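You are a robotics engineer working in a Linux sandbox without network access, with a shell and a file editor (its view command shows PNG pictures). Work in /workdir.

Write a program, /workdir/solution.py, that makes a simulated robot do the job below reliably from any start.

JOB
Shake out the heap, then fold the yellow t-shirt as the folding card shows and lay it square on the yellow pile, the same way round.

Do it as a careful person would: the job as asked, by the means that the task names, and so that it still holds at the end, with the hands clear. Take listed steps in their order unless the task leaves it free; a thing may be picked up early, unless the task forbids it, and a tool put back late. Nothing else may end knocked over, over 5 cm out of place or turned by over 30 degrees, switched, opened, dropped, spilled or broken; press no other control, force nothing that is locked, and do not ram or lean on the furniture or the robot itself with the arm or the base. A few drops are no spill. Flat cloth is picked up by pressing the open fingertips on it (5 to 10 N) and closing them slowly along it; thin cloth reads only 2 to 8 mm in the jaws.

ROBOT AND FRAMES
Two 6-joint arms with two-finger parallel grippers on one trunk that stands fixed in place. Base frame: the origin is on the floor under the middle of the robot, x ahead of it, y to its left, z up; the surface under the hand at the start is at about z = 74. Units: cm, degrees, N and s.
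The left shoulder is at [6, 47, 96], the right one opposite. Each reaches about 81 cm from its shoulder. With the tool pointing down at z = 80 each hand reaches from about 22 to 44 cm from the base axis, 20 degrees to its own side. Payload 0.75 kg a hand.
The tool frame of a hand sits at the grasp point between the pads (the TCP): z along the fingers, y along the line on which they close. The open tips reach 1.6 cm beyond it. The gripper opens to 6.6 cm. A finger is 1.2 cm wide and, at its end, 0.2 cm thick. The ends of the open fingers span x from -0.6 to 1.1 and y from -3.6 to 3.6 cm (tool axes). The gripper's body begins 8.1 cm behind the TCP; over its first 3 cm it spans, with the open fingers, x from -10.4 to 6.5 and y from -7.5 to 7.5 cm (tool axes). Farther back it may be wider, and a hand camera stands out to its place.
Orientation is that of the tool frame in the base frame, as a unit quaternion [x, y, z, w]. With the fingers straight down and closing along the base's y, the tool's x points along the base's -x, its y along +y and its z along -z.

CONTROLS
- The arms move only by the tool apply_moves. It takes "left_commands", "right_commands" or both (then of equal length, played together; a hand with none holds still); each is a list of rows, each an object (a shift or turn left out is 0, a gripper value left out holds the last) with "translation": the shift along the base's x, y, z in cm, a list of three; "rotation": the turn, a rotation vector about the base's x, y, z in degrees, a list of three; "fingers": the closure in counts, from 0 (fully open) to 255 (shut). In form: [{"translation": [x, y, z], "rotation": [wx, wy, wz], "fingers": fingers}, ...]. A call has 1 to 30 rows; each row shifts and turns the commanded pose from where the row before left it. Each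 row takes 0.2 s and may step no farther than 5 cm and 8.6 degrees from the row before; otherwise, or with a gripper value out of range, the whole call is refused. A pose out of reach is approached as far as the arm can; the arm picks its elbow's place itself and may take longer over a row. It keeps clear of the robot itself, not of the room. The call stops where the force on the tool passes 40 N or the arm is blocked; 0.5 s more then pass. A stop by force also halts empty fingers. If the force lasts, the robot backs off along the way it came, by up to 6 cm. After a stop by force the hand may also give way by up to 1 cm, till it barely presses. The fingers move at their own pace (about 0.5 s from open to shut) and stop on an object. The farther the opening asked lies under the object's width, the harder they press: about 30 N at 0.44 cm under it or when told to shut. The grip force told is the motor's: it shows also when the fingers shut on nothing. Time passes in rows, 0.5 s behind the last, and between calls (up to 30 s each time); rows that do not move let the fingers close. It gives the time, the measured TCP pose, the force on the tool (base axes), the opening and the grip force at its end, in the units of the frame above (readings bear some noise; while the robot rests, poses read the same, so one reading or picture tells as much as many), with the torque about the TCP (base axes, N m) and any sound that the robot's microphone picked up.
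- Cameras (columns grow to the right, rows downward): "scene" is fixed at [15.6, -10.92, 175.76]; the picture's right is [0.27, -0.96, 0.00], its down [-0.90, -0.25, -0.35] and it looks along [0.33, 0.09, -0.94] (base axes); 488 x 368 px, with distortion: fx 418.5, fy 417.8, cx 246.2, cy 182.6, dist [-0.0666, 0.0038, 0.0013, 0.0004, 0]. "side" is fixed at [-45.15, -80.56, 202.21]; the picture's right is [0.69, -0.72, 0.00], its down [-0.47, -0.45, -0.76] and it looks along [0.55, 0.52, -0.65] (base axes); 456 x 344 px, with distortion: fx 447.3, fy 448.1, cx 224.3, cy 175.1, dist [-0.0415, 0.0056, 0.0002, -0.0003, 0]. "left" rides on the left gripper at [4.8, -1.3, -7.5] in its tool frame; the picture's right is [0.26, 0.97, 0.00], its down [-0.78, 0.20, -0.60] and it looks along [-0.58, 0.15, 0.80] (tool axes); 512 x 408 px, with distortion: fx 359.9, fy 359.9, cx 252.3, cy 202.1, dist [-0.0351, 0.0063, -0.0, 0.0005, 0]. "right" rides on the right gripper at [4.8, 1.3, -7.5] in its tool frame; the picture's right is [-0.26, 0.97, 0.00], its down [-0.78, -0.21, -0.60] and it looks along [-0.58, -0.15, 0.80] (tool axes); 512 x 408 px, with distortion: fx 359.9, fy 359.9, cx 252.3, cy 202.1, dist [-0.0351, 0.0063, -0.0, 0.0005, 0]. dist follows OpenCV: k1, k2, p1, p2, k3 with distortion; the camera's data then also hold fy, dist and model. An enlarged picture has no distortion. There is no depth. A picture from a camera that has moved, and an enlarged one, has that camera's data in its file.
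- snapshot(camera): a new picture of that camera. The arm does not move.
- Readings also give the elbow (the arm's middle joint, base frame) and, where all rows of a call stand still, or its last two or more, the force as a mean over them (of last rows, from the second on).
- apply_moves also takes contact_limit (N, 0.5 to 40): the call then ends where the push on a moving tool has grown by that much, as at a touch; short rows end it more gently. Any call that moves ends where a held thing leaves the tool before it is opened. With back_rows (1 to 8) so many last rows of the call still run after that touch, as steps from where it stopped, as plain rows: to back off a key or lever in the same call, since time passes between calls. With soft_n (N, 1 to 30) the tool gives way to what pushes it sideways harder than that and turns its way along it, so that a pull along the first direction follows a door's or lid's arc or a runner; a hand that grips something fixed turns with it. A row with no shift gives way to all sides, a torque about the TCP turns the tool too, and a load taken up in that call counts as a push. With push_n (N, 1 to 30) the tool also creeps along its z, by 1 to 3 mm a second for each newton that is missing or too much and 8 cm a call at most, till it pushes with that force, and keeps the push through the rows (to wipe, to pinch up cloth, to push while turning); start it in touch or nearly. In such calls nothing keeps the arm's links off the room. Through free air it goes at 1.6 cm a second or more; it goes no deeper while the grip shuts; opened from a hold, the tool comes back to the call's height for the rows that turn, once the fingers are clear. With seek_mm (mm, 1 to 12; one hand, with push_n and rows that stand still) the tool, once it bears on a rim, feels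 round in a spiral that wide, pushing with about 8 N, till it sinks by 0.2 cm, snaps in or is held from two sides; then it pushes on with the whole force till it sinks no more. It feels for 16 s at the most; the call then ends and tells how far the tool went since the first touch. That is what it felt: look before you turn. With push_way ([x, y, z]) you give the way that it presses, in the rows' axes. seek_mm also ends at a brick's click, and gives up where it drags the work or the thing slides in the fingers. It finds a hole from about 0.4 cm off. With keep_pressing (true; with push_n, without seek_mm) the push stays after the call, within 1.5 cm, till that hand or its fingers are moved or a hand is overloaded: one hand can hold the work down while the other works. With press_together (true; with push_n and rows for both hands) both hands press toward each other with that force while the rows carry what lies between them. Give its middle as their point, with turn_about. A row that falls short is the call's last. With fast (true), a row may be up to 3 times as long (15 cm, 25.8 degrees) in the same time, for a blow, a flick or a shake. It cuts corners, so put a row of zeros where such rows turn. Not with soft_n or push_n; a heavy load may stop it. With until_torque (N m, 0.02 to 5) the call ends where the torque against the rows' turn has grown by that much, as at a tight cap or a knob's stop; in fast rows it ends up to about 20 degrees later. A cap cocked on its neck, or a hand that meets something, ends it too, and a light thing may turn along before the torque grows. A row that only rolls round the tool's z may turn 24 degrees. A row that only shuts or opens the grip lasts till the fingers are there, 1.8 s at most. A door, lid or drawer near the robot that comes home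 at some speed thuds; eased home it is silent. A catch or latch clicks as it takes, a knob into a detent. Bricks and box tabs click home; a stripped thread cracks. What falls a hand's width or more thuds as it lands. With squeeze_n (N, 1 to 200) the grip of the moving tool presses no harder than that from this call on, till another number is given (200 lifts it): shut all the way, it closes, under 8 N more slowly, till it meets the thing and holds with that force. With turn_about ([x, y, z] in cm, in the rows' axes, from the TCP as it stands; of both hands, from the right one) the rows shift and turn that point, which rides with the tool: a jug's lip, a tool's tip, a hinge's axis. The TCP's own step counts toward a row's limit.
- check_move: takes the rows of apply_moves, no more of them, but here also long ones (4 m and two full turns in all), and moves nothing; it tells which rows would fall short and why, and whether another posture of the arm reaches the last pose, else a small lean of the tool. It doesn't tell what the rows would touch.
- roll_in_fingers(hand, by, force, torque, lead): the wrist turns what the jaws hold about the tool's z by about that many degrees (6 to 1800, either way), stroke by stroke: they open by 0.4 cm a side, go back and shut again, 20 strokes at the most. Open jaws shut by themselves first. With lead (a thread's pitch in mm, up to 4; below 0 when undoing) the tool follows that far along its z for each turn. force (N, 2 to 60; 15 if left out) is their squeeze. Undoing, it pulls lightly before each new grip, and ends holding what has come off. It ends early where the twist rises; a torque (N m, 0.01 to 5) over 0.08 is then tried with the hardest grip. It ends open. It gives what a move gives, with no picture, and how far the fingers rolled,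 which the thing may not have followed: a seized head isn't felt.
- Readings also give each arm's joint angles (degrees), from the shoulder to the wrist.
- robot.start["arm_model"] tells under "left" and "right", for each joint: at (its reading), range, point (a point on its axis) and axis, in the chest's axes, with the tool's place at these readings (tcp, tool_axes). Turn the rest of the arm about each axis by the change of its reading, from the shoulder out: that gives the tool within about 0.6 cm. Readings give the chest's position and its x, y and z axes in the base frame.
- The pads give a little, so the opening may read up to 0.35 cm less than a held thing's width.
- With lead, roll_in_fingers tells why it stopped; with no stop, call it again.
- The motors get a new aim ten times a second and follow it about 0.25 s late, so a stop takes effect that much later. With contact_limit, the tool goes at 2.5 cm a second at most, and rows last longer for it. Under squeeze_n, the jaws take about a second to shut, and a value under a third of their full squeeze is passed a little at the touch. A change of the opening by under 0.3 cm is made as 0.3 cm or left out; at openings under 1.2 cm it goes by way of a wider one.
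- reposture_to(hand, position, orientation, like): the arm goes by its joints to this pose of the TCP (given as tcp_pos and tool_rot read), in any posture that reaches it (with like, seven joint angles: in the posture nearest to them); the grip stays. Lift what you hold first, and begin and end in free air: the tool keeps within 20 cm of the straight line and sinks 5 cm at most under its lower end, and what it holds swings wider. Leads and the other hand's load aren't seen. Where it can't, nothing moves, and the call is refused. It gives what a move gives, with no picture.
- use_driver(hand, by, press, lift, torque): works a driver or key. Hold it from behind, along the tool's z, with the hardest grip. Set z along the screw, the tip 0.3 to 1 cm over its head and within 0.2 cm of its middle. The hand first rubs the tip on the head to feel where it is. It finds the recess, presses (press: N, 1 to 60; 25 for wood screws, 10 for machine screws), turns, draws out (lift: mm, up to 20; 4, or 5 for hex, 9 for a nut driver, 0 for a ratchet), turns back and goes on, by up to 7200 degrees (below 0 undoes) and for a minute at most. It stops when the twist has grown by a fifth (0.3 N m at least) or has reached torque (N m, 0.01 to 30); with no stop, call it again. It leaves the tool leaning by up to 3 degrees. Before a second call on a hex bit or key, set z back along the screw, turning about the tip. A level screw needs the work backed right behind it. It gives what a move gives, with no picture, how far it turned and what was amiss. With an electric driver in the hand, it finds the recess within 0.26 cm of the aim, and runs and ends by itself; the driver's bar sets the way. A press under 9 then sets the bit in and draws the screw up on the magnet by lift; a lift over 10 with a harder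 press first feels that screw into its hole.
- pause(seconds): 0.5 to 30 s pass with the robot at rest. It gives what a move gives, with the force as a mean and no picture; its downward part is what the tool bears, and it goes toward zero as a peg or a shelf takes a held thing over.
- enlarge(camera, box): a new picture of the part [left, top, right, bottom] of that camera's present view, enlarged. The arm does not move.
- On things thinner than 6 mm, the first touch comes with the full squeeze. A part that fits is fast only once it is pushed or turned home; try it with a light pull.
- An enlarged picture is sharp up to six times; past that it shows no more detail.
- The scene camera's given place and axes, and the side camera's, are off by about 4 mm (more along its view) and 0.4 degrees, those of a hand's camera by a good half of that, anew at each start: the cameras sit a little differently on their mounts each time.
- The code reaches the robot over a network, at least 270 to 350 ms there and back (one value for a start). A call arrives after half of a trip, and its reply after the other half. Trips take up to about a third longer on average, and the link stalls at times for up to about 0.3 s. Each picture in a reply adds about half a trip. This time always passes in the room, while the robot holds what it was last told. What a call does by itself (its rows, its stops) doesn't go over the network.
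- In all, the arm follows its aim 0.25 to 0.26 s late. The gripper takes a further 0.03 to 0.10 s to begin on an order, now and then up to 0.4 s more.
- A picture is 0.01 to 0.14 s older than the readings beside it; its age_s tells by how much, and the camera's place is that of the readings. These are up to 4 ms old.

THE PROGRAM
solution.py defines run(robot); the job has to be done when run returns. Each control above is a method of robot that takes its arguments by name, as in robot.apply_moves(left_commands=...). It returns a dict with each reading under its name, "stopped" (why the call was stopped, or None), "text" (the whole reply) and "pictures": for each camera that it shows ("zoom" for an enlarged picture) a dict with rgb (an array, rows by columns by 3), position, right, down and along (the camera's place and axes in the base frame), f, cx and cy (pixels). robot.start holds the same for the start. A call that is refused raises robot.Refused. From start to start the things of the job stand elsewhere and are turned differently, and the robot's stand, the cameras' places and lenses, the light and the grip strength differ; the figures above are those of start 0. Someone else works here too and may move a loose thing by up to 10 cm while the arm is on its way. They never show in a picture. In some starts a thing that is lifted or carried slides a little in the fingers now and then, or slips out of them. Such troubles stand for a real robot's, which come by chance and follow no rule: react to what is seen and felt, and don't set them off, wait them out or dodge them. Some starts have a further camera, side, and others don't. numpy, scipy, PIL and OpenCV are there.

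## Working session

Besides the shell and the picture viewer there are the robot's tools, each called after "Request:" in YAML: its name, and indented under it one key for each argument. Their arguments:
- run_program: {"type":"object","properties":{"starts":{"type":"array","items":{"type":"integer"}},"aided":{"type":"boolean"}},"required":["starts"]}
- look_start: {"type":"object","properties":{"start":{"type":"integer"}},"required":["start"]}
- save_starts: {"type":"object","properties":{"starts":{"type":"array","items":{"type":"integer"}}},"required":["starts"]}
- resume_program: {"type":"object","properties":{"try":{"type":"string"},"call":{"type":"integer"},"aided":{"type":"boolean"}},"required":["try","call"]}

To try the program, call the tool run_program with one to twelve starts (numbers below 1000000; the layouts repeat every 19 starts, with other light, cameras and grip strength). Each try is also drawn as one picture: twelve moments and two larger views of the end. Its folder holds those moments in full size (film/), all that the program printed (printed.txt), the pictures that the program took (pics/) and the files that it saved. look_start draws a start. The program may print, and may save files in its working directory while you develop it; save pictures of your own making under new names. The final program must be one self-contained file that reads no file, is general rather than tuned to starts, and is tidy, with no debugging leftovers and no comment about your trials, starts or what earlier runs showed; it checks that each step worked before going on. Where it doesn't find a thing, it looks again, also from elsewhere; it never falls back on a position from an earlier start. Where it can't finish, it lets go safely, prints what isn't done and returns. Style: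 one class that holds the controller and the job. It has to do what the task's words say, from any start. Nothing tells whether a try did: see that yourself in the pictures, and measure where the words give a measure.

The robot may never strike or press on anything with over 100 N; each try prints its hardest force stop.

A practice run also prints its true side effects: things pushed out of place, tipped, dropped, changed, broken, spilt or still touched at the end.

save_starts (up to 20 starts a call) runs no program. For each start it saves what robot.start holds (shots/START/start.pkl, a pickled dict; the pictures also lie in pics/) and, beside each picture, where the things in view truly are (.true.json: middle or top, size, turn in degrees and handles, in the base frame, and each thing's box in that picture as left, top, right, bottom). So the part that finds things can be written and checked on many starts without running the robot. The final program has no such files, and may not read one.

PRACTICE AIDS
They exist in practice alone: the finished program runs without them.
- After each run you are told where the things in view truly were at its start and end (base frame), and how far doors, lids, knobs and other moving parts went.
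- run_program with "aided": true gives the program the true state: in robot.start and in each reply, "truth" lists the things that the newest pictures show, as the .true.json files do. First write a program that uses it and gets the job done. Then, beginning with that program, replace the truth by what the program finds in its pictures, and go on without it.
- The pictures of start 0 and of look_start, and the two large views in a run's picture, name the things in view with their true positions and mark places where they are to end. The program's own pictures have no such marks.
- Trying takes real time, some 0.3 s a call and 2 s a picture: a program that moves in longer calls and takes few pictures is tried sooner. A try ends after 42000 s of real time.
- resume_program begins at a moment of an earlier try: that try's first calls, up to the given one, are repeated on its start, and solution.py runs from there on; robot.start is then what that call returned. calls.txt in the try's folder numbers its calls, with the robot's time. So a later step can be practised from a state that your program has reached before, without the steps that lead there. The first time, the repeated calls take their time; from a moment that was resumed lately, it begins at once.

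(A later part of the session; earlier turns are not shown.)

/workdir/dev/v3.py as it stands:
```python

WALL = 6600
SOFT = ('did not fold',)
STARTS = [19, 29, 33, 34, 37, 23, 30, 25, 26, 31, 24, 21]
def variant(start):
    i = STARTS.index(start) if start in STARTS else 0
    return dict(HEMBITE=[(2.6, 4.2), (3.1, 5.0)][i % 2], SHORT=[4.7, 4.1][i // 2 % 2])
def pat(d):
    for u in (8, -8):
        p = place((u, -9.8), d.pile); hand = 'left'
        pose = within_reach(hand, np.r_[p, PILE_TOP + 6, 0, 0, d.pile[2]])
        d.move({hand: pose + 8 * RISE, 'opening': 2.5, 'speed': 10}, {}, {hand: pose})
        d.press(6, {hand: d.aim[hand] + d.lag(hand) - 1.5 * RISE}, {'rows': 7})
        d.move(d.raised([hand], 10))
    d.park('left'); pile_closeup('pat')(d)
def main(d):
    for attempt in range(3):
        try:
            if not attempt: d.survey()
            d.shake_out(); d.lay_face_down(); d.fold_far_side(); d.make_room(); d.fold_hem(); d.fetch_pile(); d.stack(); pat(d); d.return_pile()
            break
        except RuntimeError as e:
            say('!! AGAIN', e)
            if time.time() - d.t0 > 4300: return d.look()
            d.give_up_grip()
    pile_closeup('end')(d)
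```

View /workdir/tmp/a.png

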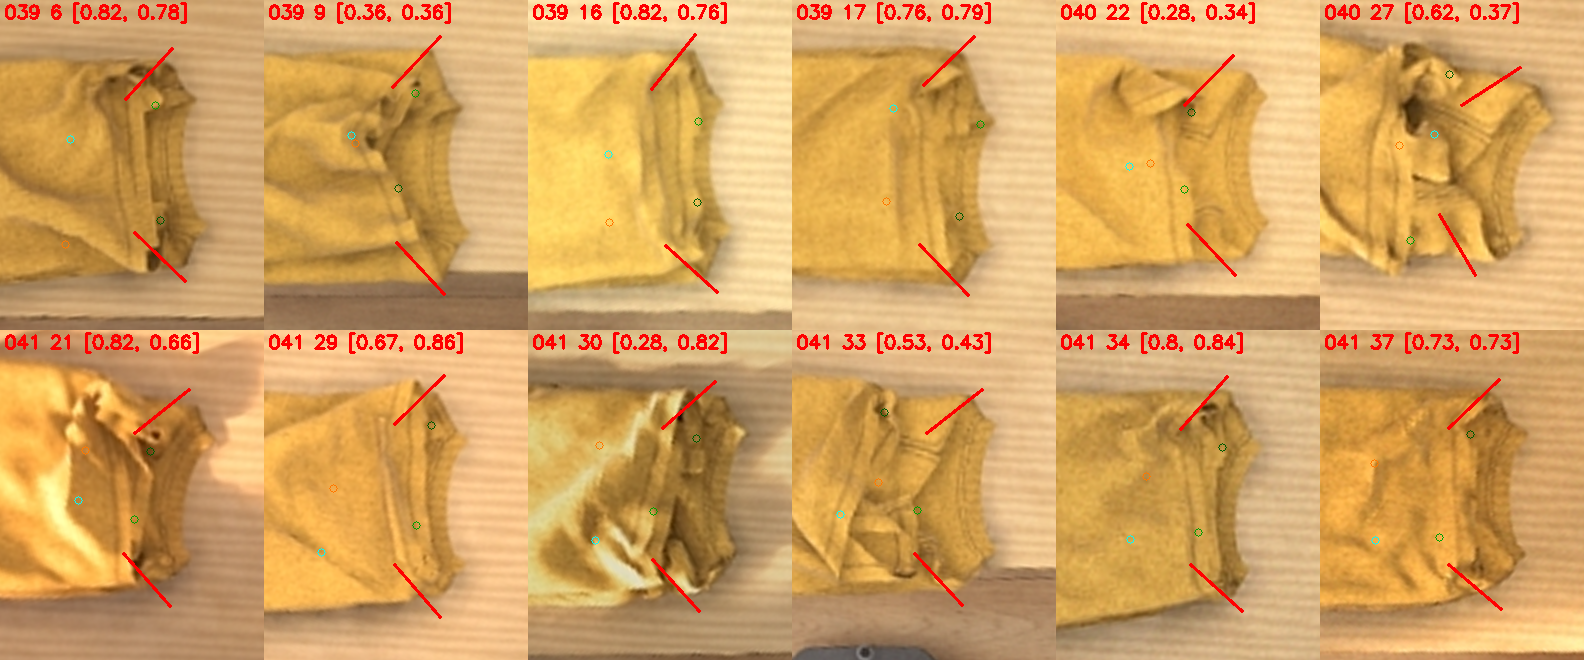

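```bash
cd /workdir; cat dev/stereo.py; for k in 21 34 37 29; do grep -E 'look .*(stack|start|return)' runs/041_start$k/log.txt | tail -4 | sed -E 's/ T .* top/ top/' | tr '\n' ';'; echo; done; python dev/stereo.py 041_start37:stack 041_start37:pat 041_start29:stack 041_start29:pat 041_start21:stack 041_start21:pat
```

```text
"""python dev/stereo.py folder:tag ... -> height maps from the scene and side closeups, tmp/a.png"""
import sys; sys.path.insert(0,'/workdir/dev')
from rev import *
def flat(p,box,px,z,off=(0,0)):
    x1,x0,y1,y0=box; X,Y=np.meshgrid(np.arange(x1,x0,-1/px),np.arange(y1,y0,-1/px),indexing='ij')
    uv=project(p,np.dstack([X+off[0],Y+off[1],np.full(X.shape,z)])).astype(np.float32)
    return cv2.remap(p['g'],uv[...,0],uv[...,1],cv2.INTER_LINEAR)
def hp(a,s1=1.0,s2=4):
    a=cv2.GaussianBlur(a,(0,0),s1)-cv2.GaussianBlur(a,(0,0),s2); return a/np.sqrt(cv2.GaussianBlur(a*a,(0,0),5)+1e-6)
def heights(A,B,c,z0,half=16,px=10):
    for p in (A,B): p['g']=np.log(p['rgb'][...,:2].astype(np.float32).sum(-1)+20)
    box=(c[0]+half,c[0]-half,c[1]+half,c[1]-half); zs=np.arange(z0-2,z0+7,0.1)
    base=(np.array(B['position'])-c3(c,z0))[:2]/(B['position'][2]-z0)-(np.array(A['position'])-c3(c,z0))[:2]/(A['position'][2]-z0)
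    n=unit([-base[1],base[0]])
    a=[hp(flat(A,box,px,z)) for z in zs]
    def vol(o,step=1): return np.array([cv2.GaussianBlur(a[i]*hp(flat(B,box,px,zs[i],o*n)),(0,0),7) for i in range(0,len(zs),step)])
    best=max(np.arange(-2,2.01,0.2),key=lambda o: vol(o,3).max(0)[70:-70,70:-70].mean())
    best=max(best+np.arange(-.15,.16,.05),key=lambda o: vol(o,2).max(0)[70:-70,70:-70].mean())
    v=vol(best); return zs[v.argmax(0)],v.max(0),box,best
def c3(c,z): return np.array([c[0],c[1],z])
if __name__=='__main__':
    ims=[];lab=[]
    for arg in sys.argv[1:]:
        folder,tag=arg.split(':'); A,B=(zpic(sorted(glob.glob(f'/workdir/runs/{folder}/z_{tag}*_{c}.png'))[0]) for c in('scene','side'))
        z0=TABLE+(0 if tag in('hem','far') else 4.1)
        ray=np.array(A['along'])+np.array(A['right'])*(A['rgb'].shape[1]/2-A['cx'])/A['f']+np.array(A['down'])*(A['rgb'].shape[0]/2-A['cy'])/A['f']
        c=(A['position']+ray*(z0-A['position'][2])/ray[2])[:2]
        h,s,box,o=heights(A,B,c,z0); inner=h[80:-80,80:-80][s[80:-80,80:-80]>.35]; med=np.median(inner)
        print(arg,'offset',round(o,2),'median',round(med-z0,1),'rel pct',np.round(np.percentile(inner-med,[2,10,90,98,99.5]),1))
        col=cv2.applyColorMap(np.clip((h-med+2)/4*255,0,255).astype(np.uint8),cv2.COLORMAP_TURBO); col[s<.35]=0
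        ims+= [ortho(A,box,10,z0+2.6)[0],col]; lab+=[arg,'+-2 cm']
    cv2.imwrite('/workdir/tmp/a.png',montage(ims,6,lab,1))
  look v15_stack 139 top 82.2 pile [37.3, 25.3, 1.5];  look v16_start 149 top 82.2 pile [37.2, 25.3, 2.0];  look v17_return_pile 153 top 82.2 pile [52.5, 27.5, 14.0];  look v18_start 156 top 82.2 pile [52.5, 27.5, 14.0];
  look v15_stack 138 top 81.7 pile [39.1, 22.8, 0.5];  look v16_start 148 top 81.7 pile [39.1, 22.8, -0.5];  look v17_return_pile 152 top 81.7 pile [38.1, 27.6, 6.0];  look v18_start 155 top 81.7 pile [38.1, 27.7, 6.5];
  look v23_stack 195 top 83.1 pile [43.6, 25.6, -28.5];  look v24_start 205 top 82.4 pile [43.5, 25.9, -27.5];  look v25_return_pile 209 top 82.4 pile [46.4, 32.8, -25.5];  look v26_start 212 top 82.4 pile [46.4, 32.9, -25.5];
  look v19_return_pile 159 top 82.0 pile [48.0, 23.4, -8.5];  look v20_return_pile 163 top 82.0 pile [48.0, 23.4, -8.5];  look v21_return_pile 167 top 82.0 pile [48.0, 23.4, -8.5];  look v22_return_pile 171 top 82.0 pile [48.0, 23.4, -8.0];
041_start37:stack offset -0.7 median 1.7 rel pct [-1.8 -1.1  2.3  3.2  5.2]
041_start37:pat offset -0.7 median 1.7 rel pct [-1.7 -0.8  1.2  3.2  5.2]
041_start29:stack offset -0.8 median 3.1 rel pct [-2.2 -1.5  0.8  1.5  3.4]
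041_start29:pat offset -0.8 median 3.0 rel pct [-2.2 -1.5  0.7  1.6  3.3]
041_start21:stack offset 0.85 median 2.0 rel pct [-1.6 -1.3  0.8  2.4  4.5]
041_start21:pat offset 0.85 median 1.9 rel pct [-1.6 -1.1  0.5  2.6  4.9]
```

```bash
cd /workdir; wc src/*.py dev/wrap.py dev/v3.py; cat src/a_base.py | sed -n 1,330p
```

```text
  501  2877 22245 src/a_base.py
  843  5511 46791 src/b_job.py
  134  1044  9690 dev/wrap.py
   26   137  1101 dev/v3.py
 1504  9569 79827 total
"""Shake out a t-shirt, fold it as the card shows and lay it square on its pile.

Lengths are in cm and angles in degrees. A hand's pose is six numbers: the place
of its fingertips, the lean of its fingers (a vector in the table's plane) and
its twist (the bearing of the side that faces away from its camera).
"""
from contextlib import suppress
from functools import partial
from itertools import islice, product
from types import SimpleNamespace

import cv2
import numpy as np
from scipy import ndimage
from scipy.spatial import cKDTree
from scipy.spatial.transform import Rotation
from scipy.stats import siegelslopes

HANDS = ('left', 'right')
TABLE = 74.0
UP, RISE = np.eye(3)[2], np.eye(6)[2]
ROBOT_FRONT, DECK_EDGE = 19.4, (18.0, 82.0)
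SHOULDER = {'left': np.array([6.0, 47.0, 96.0]), 'right': np.array([6.0, -47.0, 96.0])}
PARKED = {'left': (20, 62, 104), 'right': (20, -66, 104)}
UPPER_ARM, FOREARM, HAND, FINGERTIP = 30.6, 30.0, 21.6, 1.6
FULL_OPENING, PLAIN_SPEED = 6.6, 4.5
FINGERS_DOWN = Rotation.from_quat([0, 1, 0, 0])
LEANS = np.array(sorted(np.arange(-60, 130.5, 0.5), key=abs))

# Likely errors: five joints of each arm, then the scene camera's place and direction.
ERROR_SIZES = np.r_[np.radians([1.5, 1.0, 1.0, 3.5, 2.0] * 2), [0.4] * 3, np.radians([0.4] * 3)]

# The flat shirt, as (across, toward the collar) from the middle between its sleeve tips.
HALF_OUTLINE = np.array([(0, 10.6), (5.8, 12.5), (14.7, 8.8), (21, 5), (26, 0),
                         (21, -7.8), (17, -7), (17, -35), (0, -35)])
OUTLINE = np.vstack([HALF_OUTLINE, HALF_OUTLINE[-2::-1] * (-1, 1)])
SLEEVE_TIP, HEM_CORNER, MID_SHOULDER = HALF_OUTLINE[4], HALF_OUTLINE[7], np.array([12, 9.9])

# A folded shirt, as (across, toward the collar) from its middle.
FOLDED_HALF = np.array([10.1, 12.2])
PRINT_BELOW_MIDDLE = 3.1
PILE_TOP = TABLE + 4.1

# Pictures are redrawn as top views on this grid.
PIXELS, FAR_LEFT, GRID_SHAPE = 5, np.array([90.0, 65.0]), (400, 680)


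def expect(condition, complaint):
    if not condition:
        raise RuntimeError(complaint)


def norm(v):
    return np.linalg.norm(v, axis=-1)


def unit(v):
    return np.asarray(v, float) / np.maximum(norm(v), 1e-9)[..., None]


def heading(angle):
    return np.stack([np.cos(np.radians(angle)), np.sin(np.radians(angle))], -1)


def bearing(v):
    return np.degrees(np.arctan2(v[1], v[0]))


def wrap(angle, period=360):
    return (angle + period / 2) % period - period / 2


def at(point, z):
    return np.array([point[0], point[1], z], float)


def axes(angle):
    """Rows: a shirt's across and collar directions, when its collar points along angle."""
    return np.array([heading(angle + 90), heading(angle)])


def place(local, frame):
    """From a shirt's own coordinates to the table's; frame is (x, y, collar bearing)."""
    return frame[:2] + np.asarray(local) @ axes(frame[2])


def local(points, frame):
    return (np.asarray(points)[..., :2] - frame[:2]) @ axes(frame[2]).T


# ---------------------------------------------------------------- arm geometry

def swing(lean):
    lean = np.asarray(lean, float)
    return Rotation.from_rotvec(np.stack([lean[..., 1], -lean[..., 0], 0 * lean[..., 0]], -1), degrees=True)


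def lean_of(direction):
    return unit(direction[:2]) * np.degrees(np.arctan2(norm(direction[:2]), -direction[2]))


def orientation(pose):
    return swing(pose[3:5]) * Rotation.from_euler('z', pose[5], degrees=True) * FINGERS_DOWN


def outward(hand, point):
    return bearing(np.asarray(point)[:2] - SHOULDER[hand][:2])


def limbs(hand, tip, direction):
    """The wrist as seen from the shoulder, and the forearm's direction."""
    wrist = tip - HAND * direction - SHOULDER[hand]
    span = norm(wrist)
    bend = np.arccos(np.clip((FOREARM ** 2 + span ** 2 - UPPER_ARM ** 2) / (2 * FOREARM * span), -1, 1))
    pitch = (np.arctan2(wrist[..., 2], norm(wrist[..., :2])) - bend)[..., None]
    return wrist, np.concatenate([unit(wrist[..., :2]) * np.cos(pitch), np.sin(pitch)], -1)


def arm_can(hand, tip, leans, stretch=57.5):
    """For each lean: the arm reaches tip, and its wrist stays bent downward."""
    direction = swing(leans).apply(-UP)
    wrist, forearm = limbs(hand, tip, direction)
    straight = (direction * forearm).sum(-1)
    downward = (np.cross(forearm, direction) * np.cross(UP, wrist)).sum(-1) > 0
    return ((norm(wrist) <= stretch) & (norm(wrist[..., :2]) > 14) & downward
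            & (straight < np.cos(np.radians(15))) & (straight > -0.4))


def wrist_turn(hand, pose):
    """The angle of an arm's last joint."""
    rotation, roughly = orientation(pose), pose[5] - outward(hand, pose)
    direction = rotation.apply(UP)
    x, y, _ = rotation.inv().apply(np.cross(limbs(hand, pose[:3], direction)[1], direction))
    return roughly + wrap(bearing((y, -x)) - roughly)


def within_reach(hand, pose):
    """The nearest pose that the arm can take: leaning first, and only then falling short."""
    pose = np.array(pose, float)
    for _ in range(200):
        away = pose[:3] - SHOULDER[hand]
        leans = pose[3:5] + LEANS[:, None] * unit(away[:2])
        for stretch in (57.5, 58.2, 58.8):
            possible = arm_can(hand, pose[:3], leans, stretch)
            if possible.any():
                pose[3:5] = leans[possible.argmax()]
                turn = wrist_turn(hand, pose)
                pose[5] += np.clip(turn, -168, 168) - turn
                return pose
        pose[:2] -= 0.25 * unit(away[:2]) * np.sign(norm(away) - 45)
    return pose


def bulk(hand, pose):
    """Balls that enclose a gripper and its forearm: their middles and radii."""
    rotation = orientation(pose)
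    wrist, forearm = limbs(hand, pose[:3], rotation.apply(UP))
    gripper = pose[:3] + rotation.apply([(0, 0, -11), (0, 0, -16), (-8, 0, -11.5)])
    middles = np.vstack([gripper, SHOULDER[hand] + wrist - np.array([[0], [8], [16]]) * forearm])
    return middles, np.array([6.3, 6.3, 3.2, 5, 4.5, 4.5])


def off_deck(pose):
    """How far a gripper stays from the deck that carries the arms."""
    parts = pose[:3] + orientation(pose).apply([(-8, 0, -11.5), (5, 0, -9.5), (0, 5, -11.2), (0, -5, -11.2), (0, 0, -18)])
    return (norm(np.maximum(parts[:, ::2] - DECK_EDGE, 0)) - (3.2, 2, 3.2, 3.2, 5)).min()


def clearance(one, other):
    return (norm(one[0][:, None] - other[0]) - one[1][:, None] - other[1]).min()


def kept_apart(poses):
    """Poses for both hands, with the grippers leaning away from each other as far as is needed."""
    poses = {hand: within_reach(hand, pose) for hand, pose in poses.items()}
    for _ in range(20):
        left, right = (bulk(hand, poses[hand]) for hand in HANDS)
        if clearance(left, right) > 1.2:
            break
        apart = unit((left[0][0] - right[0][0])[:2]) + (0, 1)
        for hand, sign in zip(HANDS, (-1, 1)):
            leaned = within_reach(hand, poses[hand] + np.r_[0, 0, 0, 2 * sign * apart, 0])
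            if off_deck(leaned) > 1:
                poses[hand] = leaned
    return poses


def resampled(route, where, marks=None):
    marks = np.linspace(0, 1, len(route)) if marks is None else marks
    return np.stack([np.interp(where, marks, column) for column in np.transpose(route)], -1)


def arc(start, end, height):
    """Poses from start to end along half an ellipse."""
    angle = np.linspace(0, np.pi, 13)[1:, None]
    return start + (end - start) * (1 - np.cos(angle)) / 2 + np.sin(angle) * height * RISE


def trailing(length, height, friction=0.7):
    """How far behind a hand the end of a cloth lies, when the hand draws it over the table at that height."""
    middle = length + friction * height
    lying = middle - np.sqrt(middle ** 2 - length ** 2 + height ** 2)
    tension = friction * lying + 1e-6
    return lying + tension * np.arcsinh((length - lying) / tension)


def error_terms(hand, tip, direction, camera):
    """How errors of the arms' joints and of the camera's mount shift a hand in the picture, and turn it."""
    wrist, forearm = limbs(hand, tip, direction)
    level = unit(np.cross(UP, wrist))
    joint_axes = np.array([UP, level, level, forearm, unit(np.cross(forearm, direction))])
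    pivots = SHOULDER[hand] + np.array([0 * UP, 0 * UP, wrist - FOREARM * forearm, wrist, wrist])
    own = slice(5 * HANDS.index(hand), 5 * HANDS.index(hand) + 5)
    shift, turn = np.zeros((2, 3, len(ERROR_SIZES)))
    shift[:, own], turn[:, own] = np.cross(joint_axes, tip - pivots).T, joint_axes.T
    ray = tip - camera
    shift[:, 10:] = np.hstack([np.eye(3), np.cross(np.eye(3), ray).T])
    return shift[:2] - np.outer(ray[:2] / ray[2], shift[2]), turn


def fit_errors(terms, measured):
    """The most plausible errors that explain the measurements; stray ones count for little."""
    terms, measured = np.array(terms) * ERROR_SIZES / 0.12, np.array(measured) / 0.12
    weight = np.ones(len(measured))
    for _ in range(10):
        errors = np.linalg.solve(terms.T * weight @ terms + np.eye(len(ERROR_SIZES)), terms.T * weight @ measured)
        weight = 1 / (1 + ((terms @ errors - measured) / 2) ** 2)
    return errors * ERROR_SIZES


# ---------------------------------------------------------------- pictures

def to_cell(points):
    return ((FAR_LEFT - np.asarray(points)[..., :2]) * PIXELS)[..., ::-1]


def from_cell(cells):
    return FAR_LEFT - np.asarray(cells)[..., ::-1] / PIXELS


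GRID = from_cell(np.stack(np.meshgrid(np.arange(GRID_SHAPE[1]), np.arange(GRID_SHAPE[0])), -1))


def sample(image, points):
    cells = np.moveaxis(to_cell(points)[..., ::-1], -1, 0)
    return ndimage.map_coordinates(image.astype(np.float32), cells.reshape(2, -1), order=1).reshape(cells.shape[1:])


def disc(radius):
    size = 2 * round(radius * PIXELS) + 1
    return cv2.getStructuringElement(cv2.MORPH_ELLIPSE, (size, size))


def grow(mask, radius):
    return cv2.dilate(mask.astype(np.uint8), disc(radius)) > 0


def shrink(mask, radius):
    return cv2.erode(mask.astype(np.uint8), disc(radius)) > 0


def depth_in(mask):
    """Distance from the mask's border: positive inside it, negative outside."""
    inside, outside = (cv2.distanceTransform(m.astype(np.uint8), cv2.DIST_L2, 5) for m in (mask, ~mask))
    return (inside - outside - np.where(mask, 0.5, -0.5)) / PIXELS


def largest(mask):
    labels, count = ndimage.label(mask)
    return labels == 1 + np.bincount(labels.ravel())[1:].argmax() if count else mask


def border(mask):
    return mask & ~ndimage.binary_erosion(mask)


def normals(mask, points):
    """The ways out of a mask at points on its border."""
    down, right = np.gradient(ndimage.gaussian_filter(depth_in(mask), 0.8 * PIXELS))
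    return unit(np.stack([sample(down, points), sample(right, points)], -1))


def cloth_in(view):
    return ndimage.binary_fill_holes(shrink(grow(view.yellow, 0.4), 0.4) | grow(view.purple, 0.6) & grow(view.yellow, 6))


def project(picture, points):
    offset = np.asarray(points, float) - picture['position']
    x, y = (offset @ picture[axis] / (offset @ picture['along']) for axis in ('right', 'down'))
    if picture.get('dist') is not None:
        k1, k2, p1, p2, k3 = picture['dist']
        r2 = x * x + y * y
        gain = 1 + k1 * r2 + k2 * r2 ** 2 + k3 * r2 ** 3
        x, y = (x * gain + 2 * p1 * x * y + p2 * (r2 + 2 * x * x),
                y * gain + p1 * (r2 + 2 * y * y) + 2 * p2 * x * y)
    return np.stack([picture['f'] * x + picture['cx'], picture.get('fy', picture['f']) * y + picture['cy']], -1)


def wood_tint(green, tint, seen):
    """The table's tint at each brightness: it fades where sunlight nearly blinds the camera."""
    even = ndimage.maximum_filter(green, 7) - ndimage.minimum_filter(green, 7) < 0.13 * green
    plain = seen & even & (green > 60)
    counts = np.histogram2d(green[plain], tint[plain], [np.arange(0, 261, 4), np.arange(0.1, 0.581, 0.01)])[0]
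    counts = ndimage.gaussian_filter(counts, (0.7, 1.2))
    commonest = 11 + counts[:, 11:].sum(0).argmax()
    first = counts[:, commonest].argmax()
    ridge = np.zeros(len(counts))
    for levels in (range(first, len(counts)), range(first, -1, -1)):
        index = commonest
        for level in levels:
            lowest = max(index - 4, 0)
            near = counts[level, lowest:index + 4]
            if near.max() > 4:
                index = lowest + near.argmax()
            ridge[level] = 0.105 + 0.01 * index
    return np.interp(green, np.arange(2, 260, 4), ndimage.gaussian_filter1d(ridge, 1))


def top_view(picture, z=TABLE + 0.4):
    """The picture as seen from straight above at height z, sorted by colour."""
    points = np.dstack([GRID, np.full(GRID_SHAPE, z)])
    pixels = project(picture, points).astype(np.float32)
    ahead = unit(points - picture['position']) @ picture['along'] > 0.6
    seen = ahead & ((pixels > 1) & (pixels < np.array(picture['rgb'].shape[1::-1]) - 2)).all(-1)
    rgb = cv2.remap(picture['rgb'], pixels[..., 0], pixels[..., 1], cv2.INTER_LINEAR, borderMode=cv2.BORDER_REPLICATE)
    red, green, blue = np.moveaxis(cv2.GaussianBlur(rgb.astype(np.float32), (0, 0), 0.9) + 2, -1, 0)
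    tint = np.log(green / blue)
    excess = tint - wood_tint(green, tint, seen)
    white = max(np.percentile(green[seen], 99.9), 215)
    warm = seen & (red > 0.97 * green)
```

```bash
cd /workdir; sed -n 330,501p src/a_base.py
```

```text
    warm = seen & (red > 0.97 * green)
    yellow = warm & (green > 30) & (excess > np.clip(0.0033 * (white - green), 0.035, 0.19))
    wood = warm & ~yellow & (green > 45) & (excess > -0.13) & (tint > 0.14)
    plain = green[shrink(wood, 1.5) & (abs(excess) < 0.06)]
    glare = warm & (green > np.percentile(np.r_[plain, 255], 99.7) + 2) & grow(shrink(yellow, 0.3), 3)
    yellow = ndimage.binary_propagation(yellow, mask=yellow | glare)
    wood &= ~yellow
    purple = seen & (tint < -0.12) & (red > 1.1 * green)
    return SimpleNamespace(rgb=rgb, green=green, seen=seen, yellow=yellow, wood=wood, purple=purple)


def find_fingertips(picture, tip, rotation):
    """Where an enlarged picture shows the end of the shut fingers, at the height of tip."""
    red, _, blue = np.moveaxis(cv2.GaussianBlur(picture['rgb'].astype(np.float32), (0, 0), 1.5) + 2, -1, 0)
    warmth, background = np.log(red / blue), np.percentile(red, 70)
    darkest = red <= np.percentile(red, 5)
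    grey = (abs(warmth - np.median(warmth[darkest]) - 0.05) < 0.3) & (red < 0.72 * background)
    pixels = np.argwhere(largest(ndimage.binary_opening(grey, iterations=2)))[:, ::-1]
    if len(pixels) < 200:
        return None
    origin, behind, beside = project(picture, [tip, tip - rotation.apply(UP), tip + rotation.apply([1, 0, 0])])
    basis = np.array([origin - behind, beside - origin])
    along, across = np.linalg.solve(basis.T, (pixels - origin).T)
    end = np.sort(along)[-10]
    across = across[abs(along - end + 0.5) < 0.08]
    if len(across) < 5 or not 1.05 < np.ptp(across) < 2.0:
        return None
    u, v = origin + np.array([end, (across.min() + across.max()) / 2 + 0.1]) @ basis
    ray = (np.array(picture['along']) + np.array(picture['right']) * (u - picture['cx']) / picture['f']
           + np.array(picture['down']) * (v - picture['cy']) / picture['f'])
    found = picture['position'] + ray * (tip[2] - picture['position'][2]) / ray[2]
    return found[:2] if norm(found - tip) < 4.5 else None


def find_front_edge(view):
    """The table's front edge, as its distance from the robot and the bearing of its normal.

    It is the clearest straight change of colour between the robot and the cloth.
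    """
    red, green, blue = np.moveaxis(np.log(view.rgb + 4.0), -1, 0)
    cloth = largest(shrink(view.yellow, 1))
    angles, distances, along = np.arange(-54.0, 55.0), np.arange(16, 48, 0.25), np.arange(-50.0, 50.0)
    lines = np.array([distances[:, None, None] * heading(a) + along[:, None] * heading(a + 90) for a in angles])
    wood = sample(view.wood & shrink(view.seen, 1.5) & ~grow(cloth, 2), lines)[:, 8:] > 0.5
    change = 0
    for shade, step in ((green, 0.3), (red - green, 0.05), (green - blue, 0.2)):
        values = sample(shade, lines)
        change += (np.clip((values[:, 6:-2] - values[:, 2:-6]) / step, -1, 1) * wood).sum(-1) ** 2
    distances = distances[4:-4]
    possible = (distances > ROBOT_FRONT) & (distances < (GRID[cloth] @ heading(angles).T).min(0, initial=40)[:, None])
    score = change * distances * possible * (change == ndimage.maximum_filter(change, (5, 9)))
    row, column = np.unravel_index(score.argmax(), score.shape)
    return distances[column], angles[row]


def find_folded(view, near=None):
    """The frame of the folded shirt whose print shows in a view at its height, or None."""
    cloth = ndimage.binary_fill_holes(view.yellow | view.purple)
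    evidence = ndimage.gaussian_filter(cloth.astype(np.float32) - (~cloth & view.wood), 1.5)
    steps = np.linspace(-1, 1, 13)[:, None]
    sides = [(steps * (0, 8) + (9.8 * sign, 0), (sign, 0)) for sign in (1, -1)]
    sides += [(steps * (7.5, 0) + (0, 11.6 * sign - 0.3), (0, sign)) for sign in (1, -1)]
    rim, away = np.vstack([p for p, _ in sides]), np.repeat([d for _, d in sides], len(steps), 0)
    offsets = np.linspace(0.3, 2.1, 7)[:, None, None] * away
    labels, count = ndimage.label(view.purple & cloth)
    best, best_score = None, 0.45
    for label in range(1, count + 1):
        spot = GRID[labels == label]
        if not 18 < len(spot) / PIXELS ** 2 < 42 or (near is not None and norm(spot.mean(0) - near[:2]) > 20):
            continue
        frames = np.array([np.r_[spot.mean(0) + PRINT_BELOW_MIDDLE * heading(a), a] for a in np.arange(-180, 180, 0.5)])
        contrast = sample(evidence, np.array([[place(rim - offsets, f), place(rim + offsets, f)] for f in frames]))
        score = ndimage.gaussian_filter1d((contrast[:, 0] - contrast[:, 1]).mean((1, 2)) / 2, 3, mode='wrap')
        if score.max() > best_score:
            best, best_score = frames[score.argmax()], score.max()
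    return best


def register(points, outline, frame, hold_turn=0.0):
    """Fit a frame so that the points lie on the outline. Returns it and the points' distances."""
    tree, frame = cKDTree(outline), np.array(frame, float)
    for scale in np.geomspace(4, 0.7, 60):
        own = local(points, frame)
        distance, nearest = tree.query(own)
        weight = 1 / (1 + (distance / scale) ** 2)
        weight /= weight.sum()
        here, there = own - weight @ own, outline[nearest] - weight @ outline[nearest]
        turn = np.arctan2(weight @ (here[:, 0] * there[:, 1] - here[:, 1] * there[:, 0]),
                          weight @ (here * there).sum(-1) + hold_turn)
        middle = place(weight @ own, frame)
        frame[2] += np.degrees(turn)
        frame[:2] = middle - (weight @ outline[nearest]) @ axes(frame[2])
    return frame, distance


def match(view, outline, outward_ways, guess):
    """The frame near a guess in which a view has cloth just inside an outline and table just outside it."""
    cloth, table = (ndimage.gaussian_filter(mask.astype(np.float32), 1.2) for mask in (view.yellow, view.wood))
    shifts = np.stack(np.meshgrid(np.arange(-3, 3.1, 0.3), np.arange(-7, 7.1, 0.3)), -1).reshape(-1, 2)
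    best, best_score = guess, 0.25 * len(outline)
    for turn in np.arange(-8, 8.1, 2):
        frame = guess + (0, 0, turn)
        inside, outside = (place(outline + side * outward_ways, frame) + shifts[:, None] for side in (-0.5, 0.5))
        score = (sample(cloth, inside) * sample(table, outside)).sum(-1)
        if score.max() > best_score:
            best, best_score = frame + np.r_[shifts[score.argmax()], 0], score.max()
    return best


def traced(corners, step=0.2):
    """Points all along the line through some corners."""
    return np.vstack([np.linspace(a, b, int(norm(b - a) / step) + 1, endpoint=False) for a, b in zip(corners, corners[1:])])


def furthest(points, direction):
    """The corner of a set of points that lies furthest in a direction."""
    reach = points @ unit(direction)
    return points[reach > reach.max() - 0.25].mean(0)


def find_sleeve(shirt):
    """A sleeve that lies flat: its tip, its side of the shirt and the collar's bearing; or None."""
    depth, tips, angles = depth_in(shirt), GRID[border(shirt)][::3], np.arange(0, 360, 4.0)
    shape = traced(np.vstack([HALF_OUTLINE[1:7], (17, -13)]), 1.0)[3:] - SLEEVE_TIP
    best, least = None, 0.49
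    for side in (1, -1):
        turns = np.array([axes(angle) * [[side], [1]] for angle in angles])
        misfit = np.minimum(abs(sample(depth, tips[:, None, None] + shape @ turns)), 2.5).mean(-1)
        misfit += sample(depth, tips[:, None] + (-8, 1) @ turns) < 2
        if misfit.min() < least:
            tip, turn = np.unravel_index(misfit.argmin(), misfit.shape)
            corner = furthest(GRID[shirt & (norm(GRID - tips[tip]) < 4)], turns[turn, 0])
            best, least = SimpleNamespace(tip=corner, side=side, collar=angles[turn]), misfit.min()
    return best


def loose_corner(shirt):
    """A sleeve's tip, or else the far corner of the part that sticks out furthest from the body of the cloth."""
    sleeve = find_sleeve(shirt)
    if sleeve:
        return sleeve.tip
    radius = min(5.0, 0.8 * depth_in(shirt).max())
    body = largest(grow(shrink(shirt, radius), radius))
    length = -depth_in(body) * shirt
    end = GRID.reshape(-1, 2)[length.argmax()]
    part = shirt & (length > 0.4 * length.max()) & (norm(GRID - end) < 9)
    return furthest(GRID[part], unit(end - GRID[body].mean(0)) + (0.9, 0))


def trailing_corner(shirt):
    """The corner that hung lowest, when the shirt has been trailed to the right."""
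    return furthest(GRID[shirt], (-0.2, 1))


def free_corner(shirt):
    """The corner that lies free when the shirt is draped from two others."""
    sleeve = find_sleeve(shirt)
    return sleeve.tip if sleeve else furthest(GRID[shirt], heading(35))


def half_spans(frame):
    """How far a folded shirt reaches from its middle along the table's x and y."""
    return FOLDED_HALF @ abs(axes(frame[2]))


def after_push(frame, way, length, turn):
    """Where a folded shirt gets to if it is pushed along the bearing way while it turns steadily."""
    return frame + np.r_[length * heading(way + turn / 2), turn]


def pile_distance(one, other):
    return norm(one[:2] - other[:2]) + 0.12 * abs(wrap(one[2] - other[2]))
```

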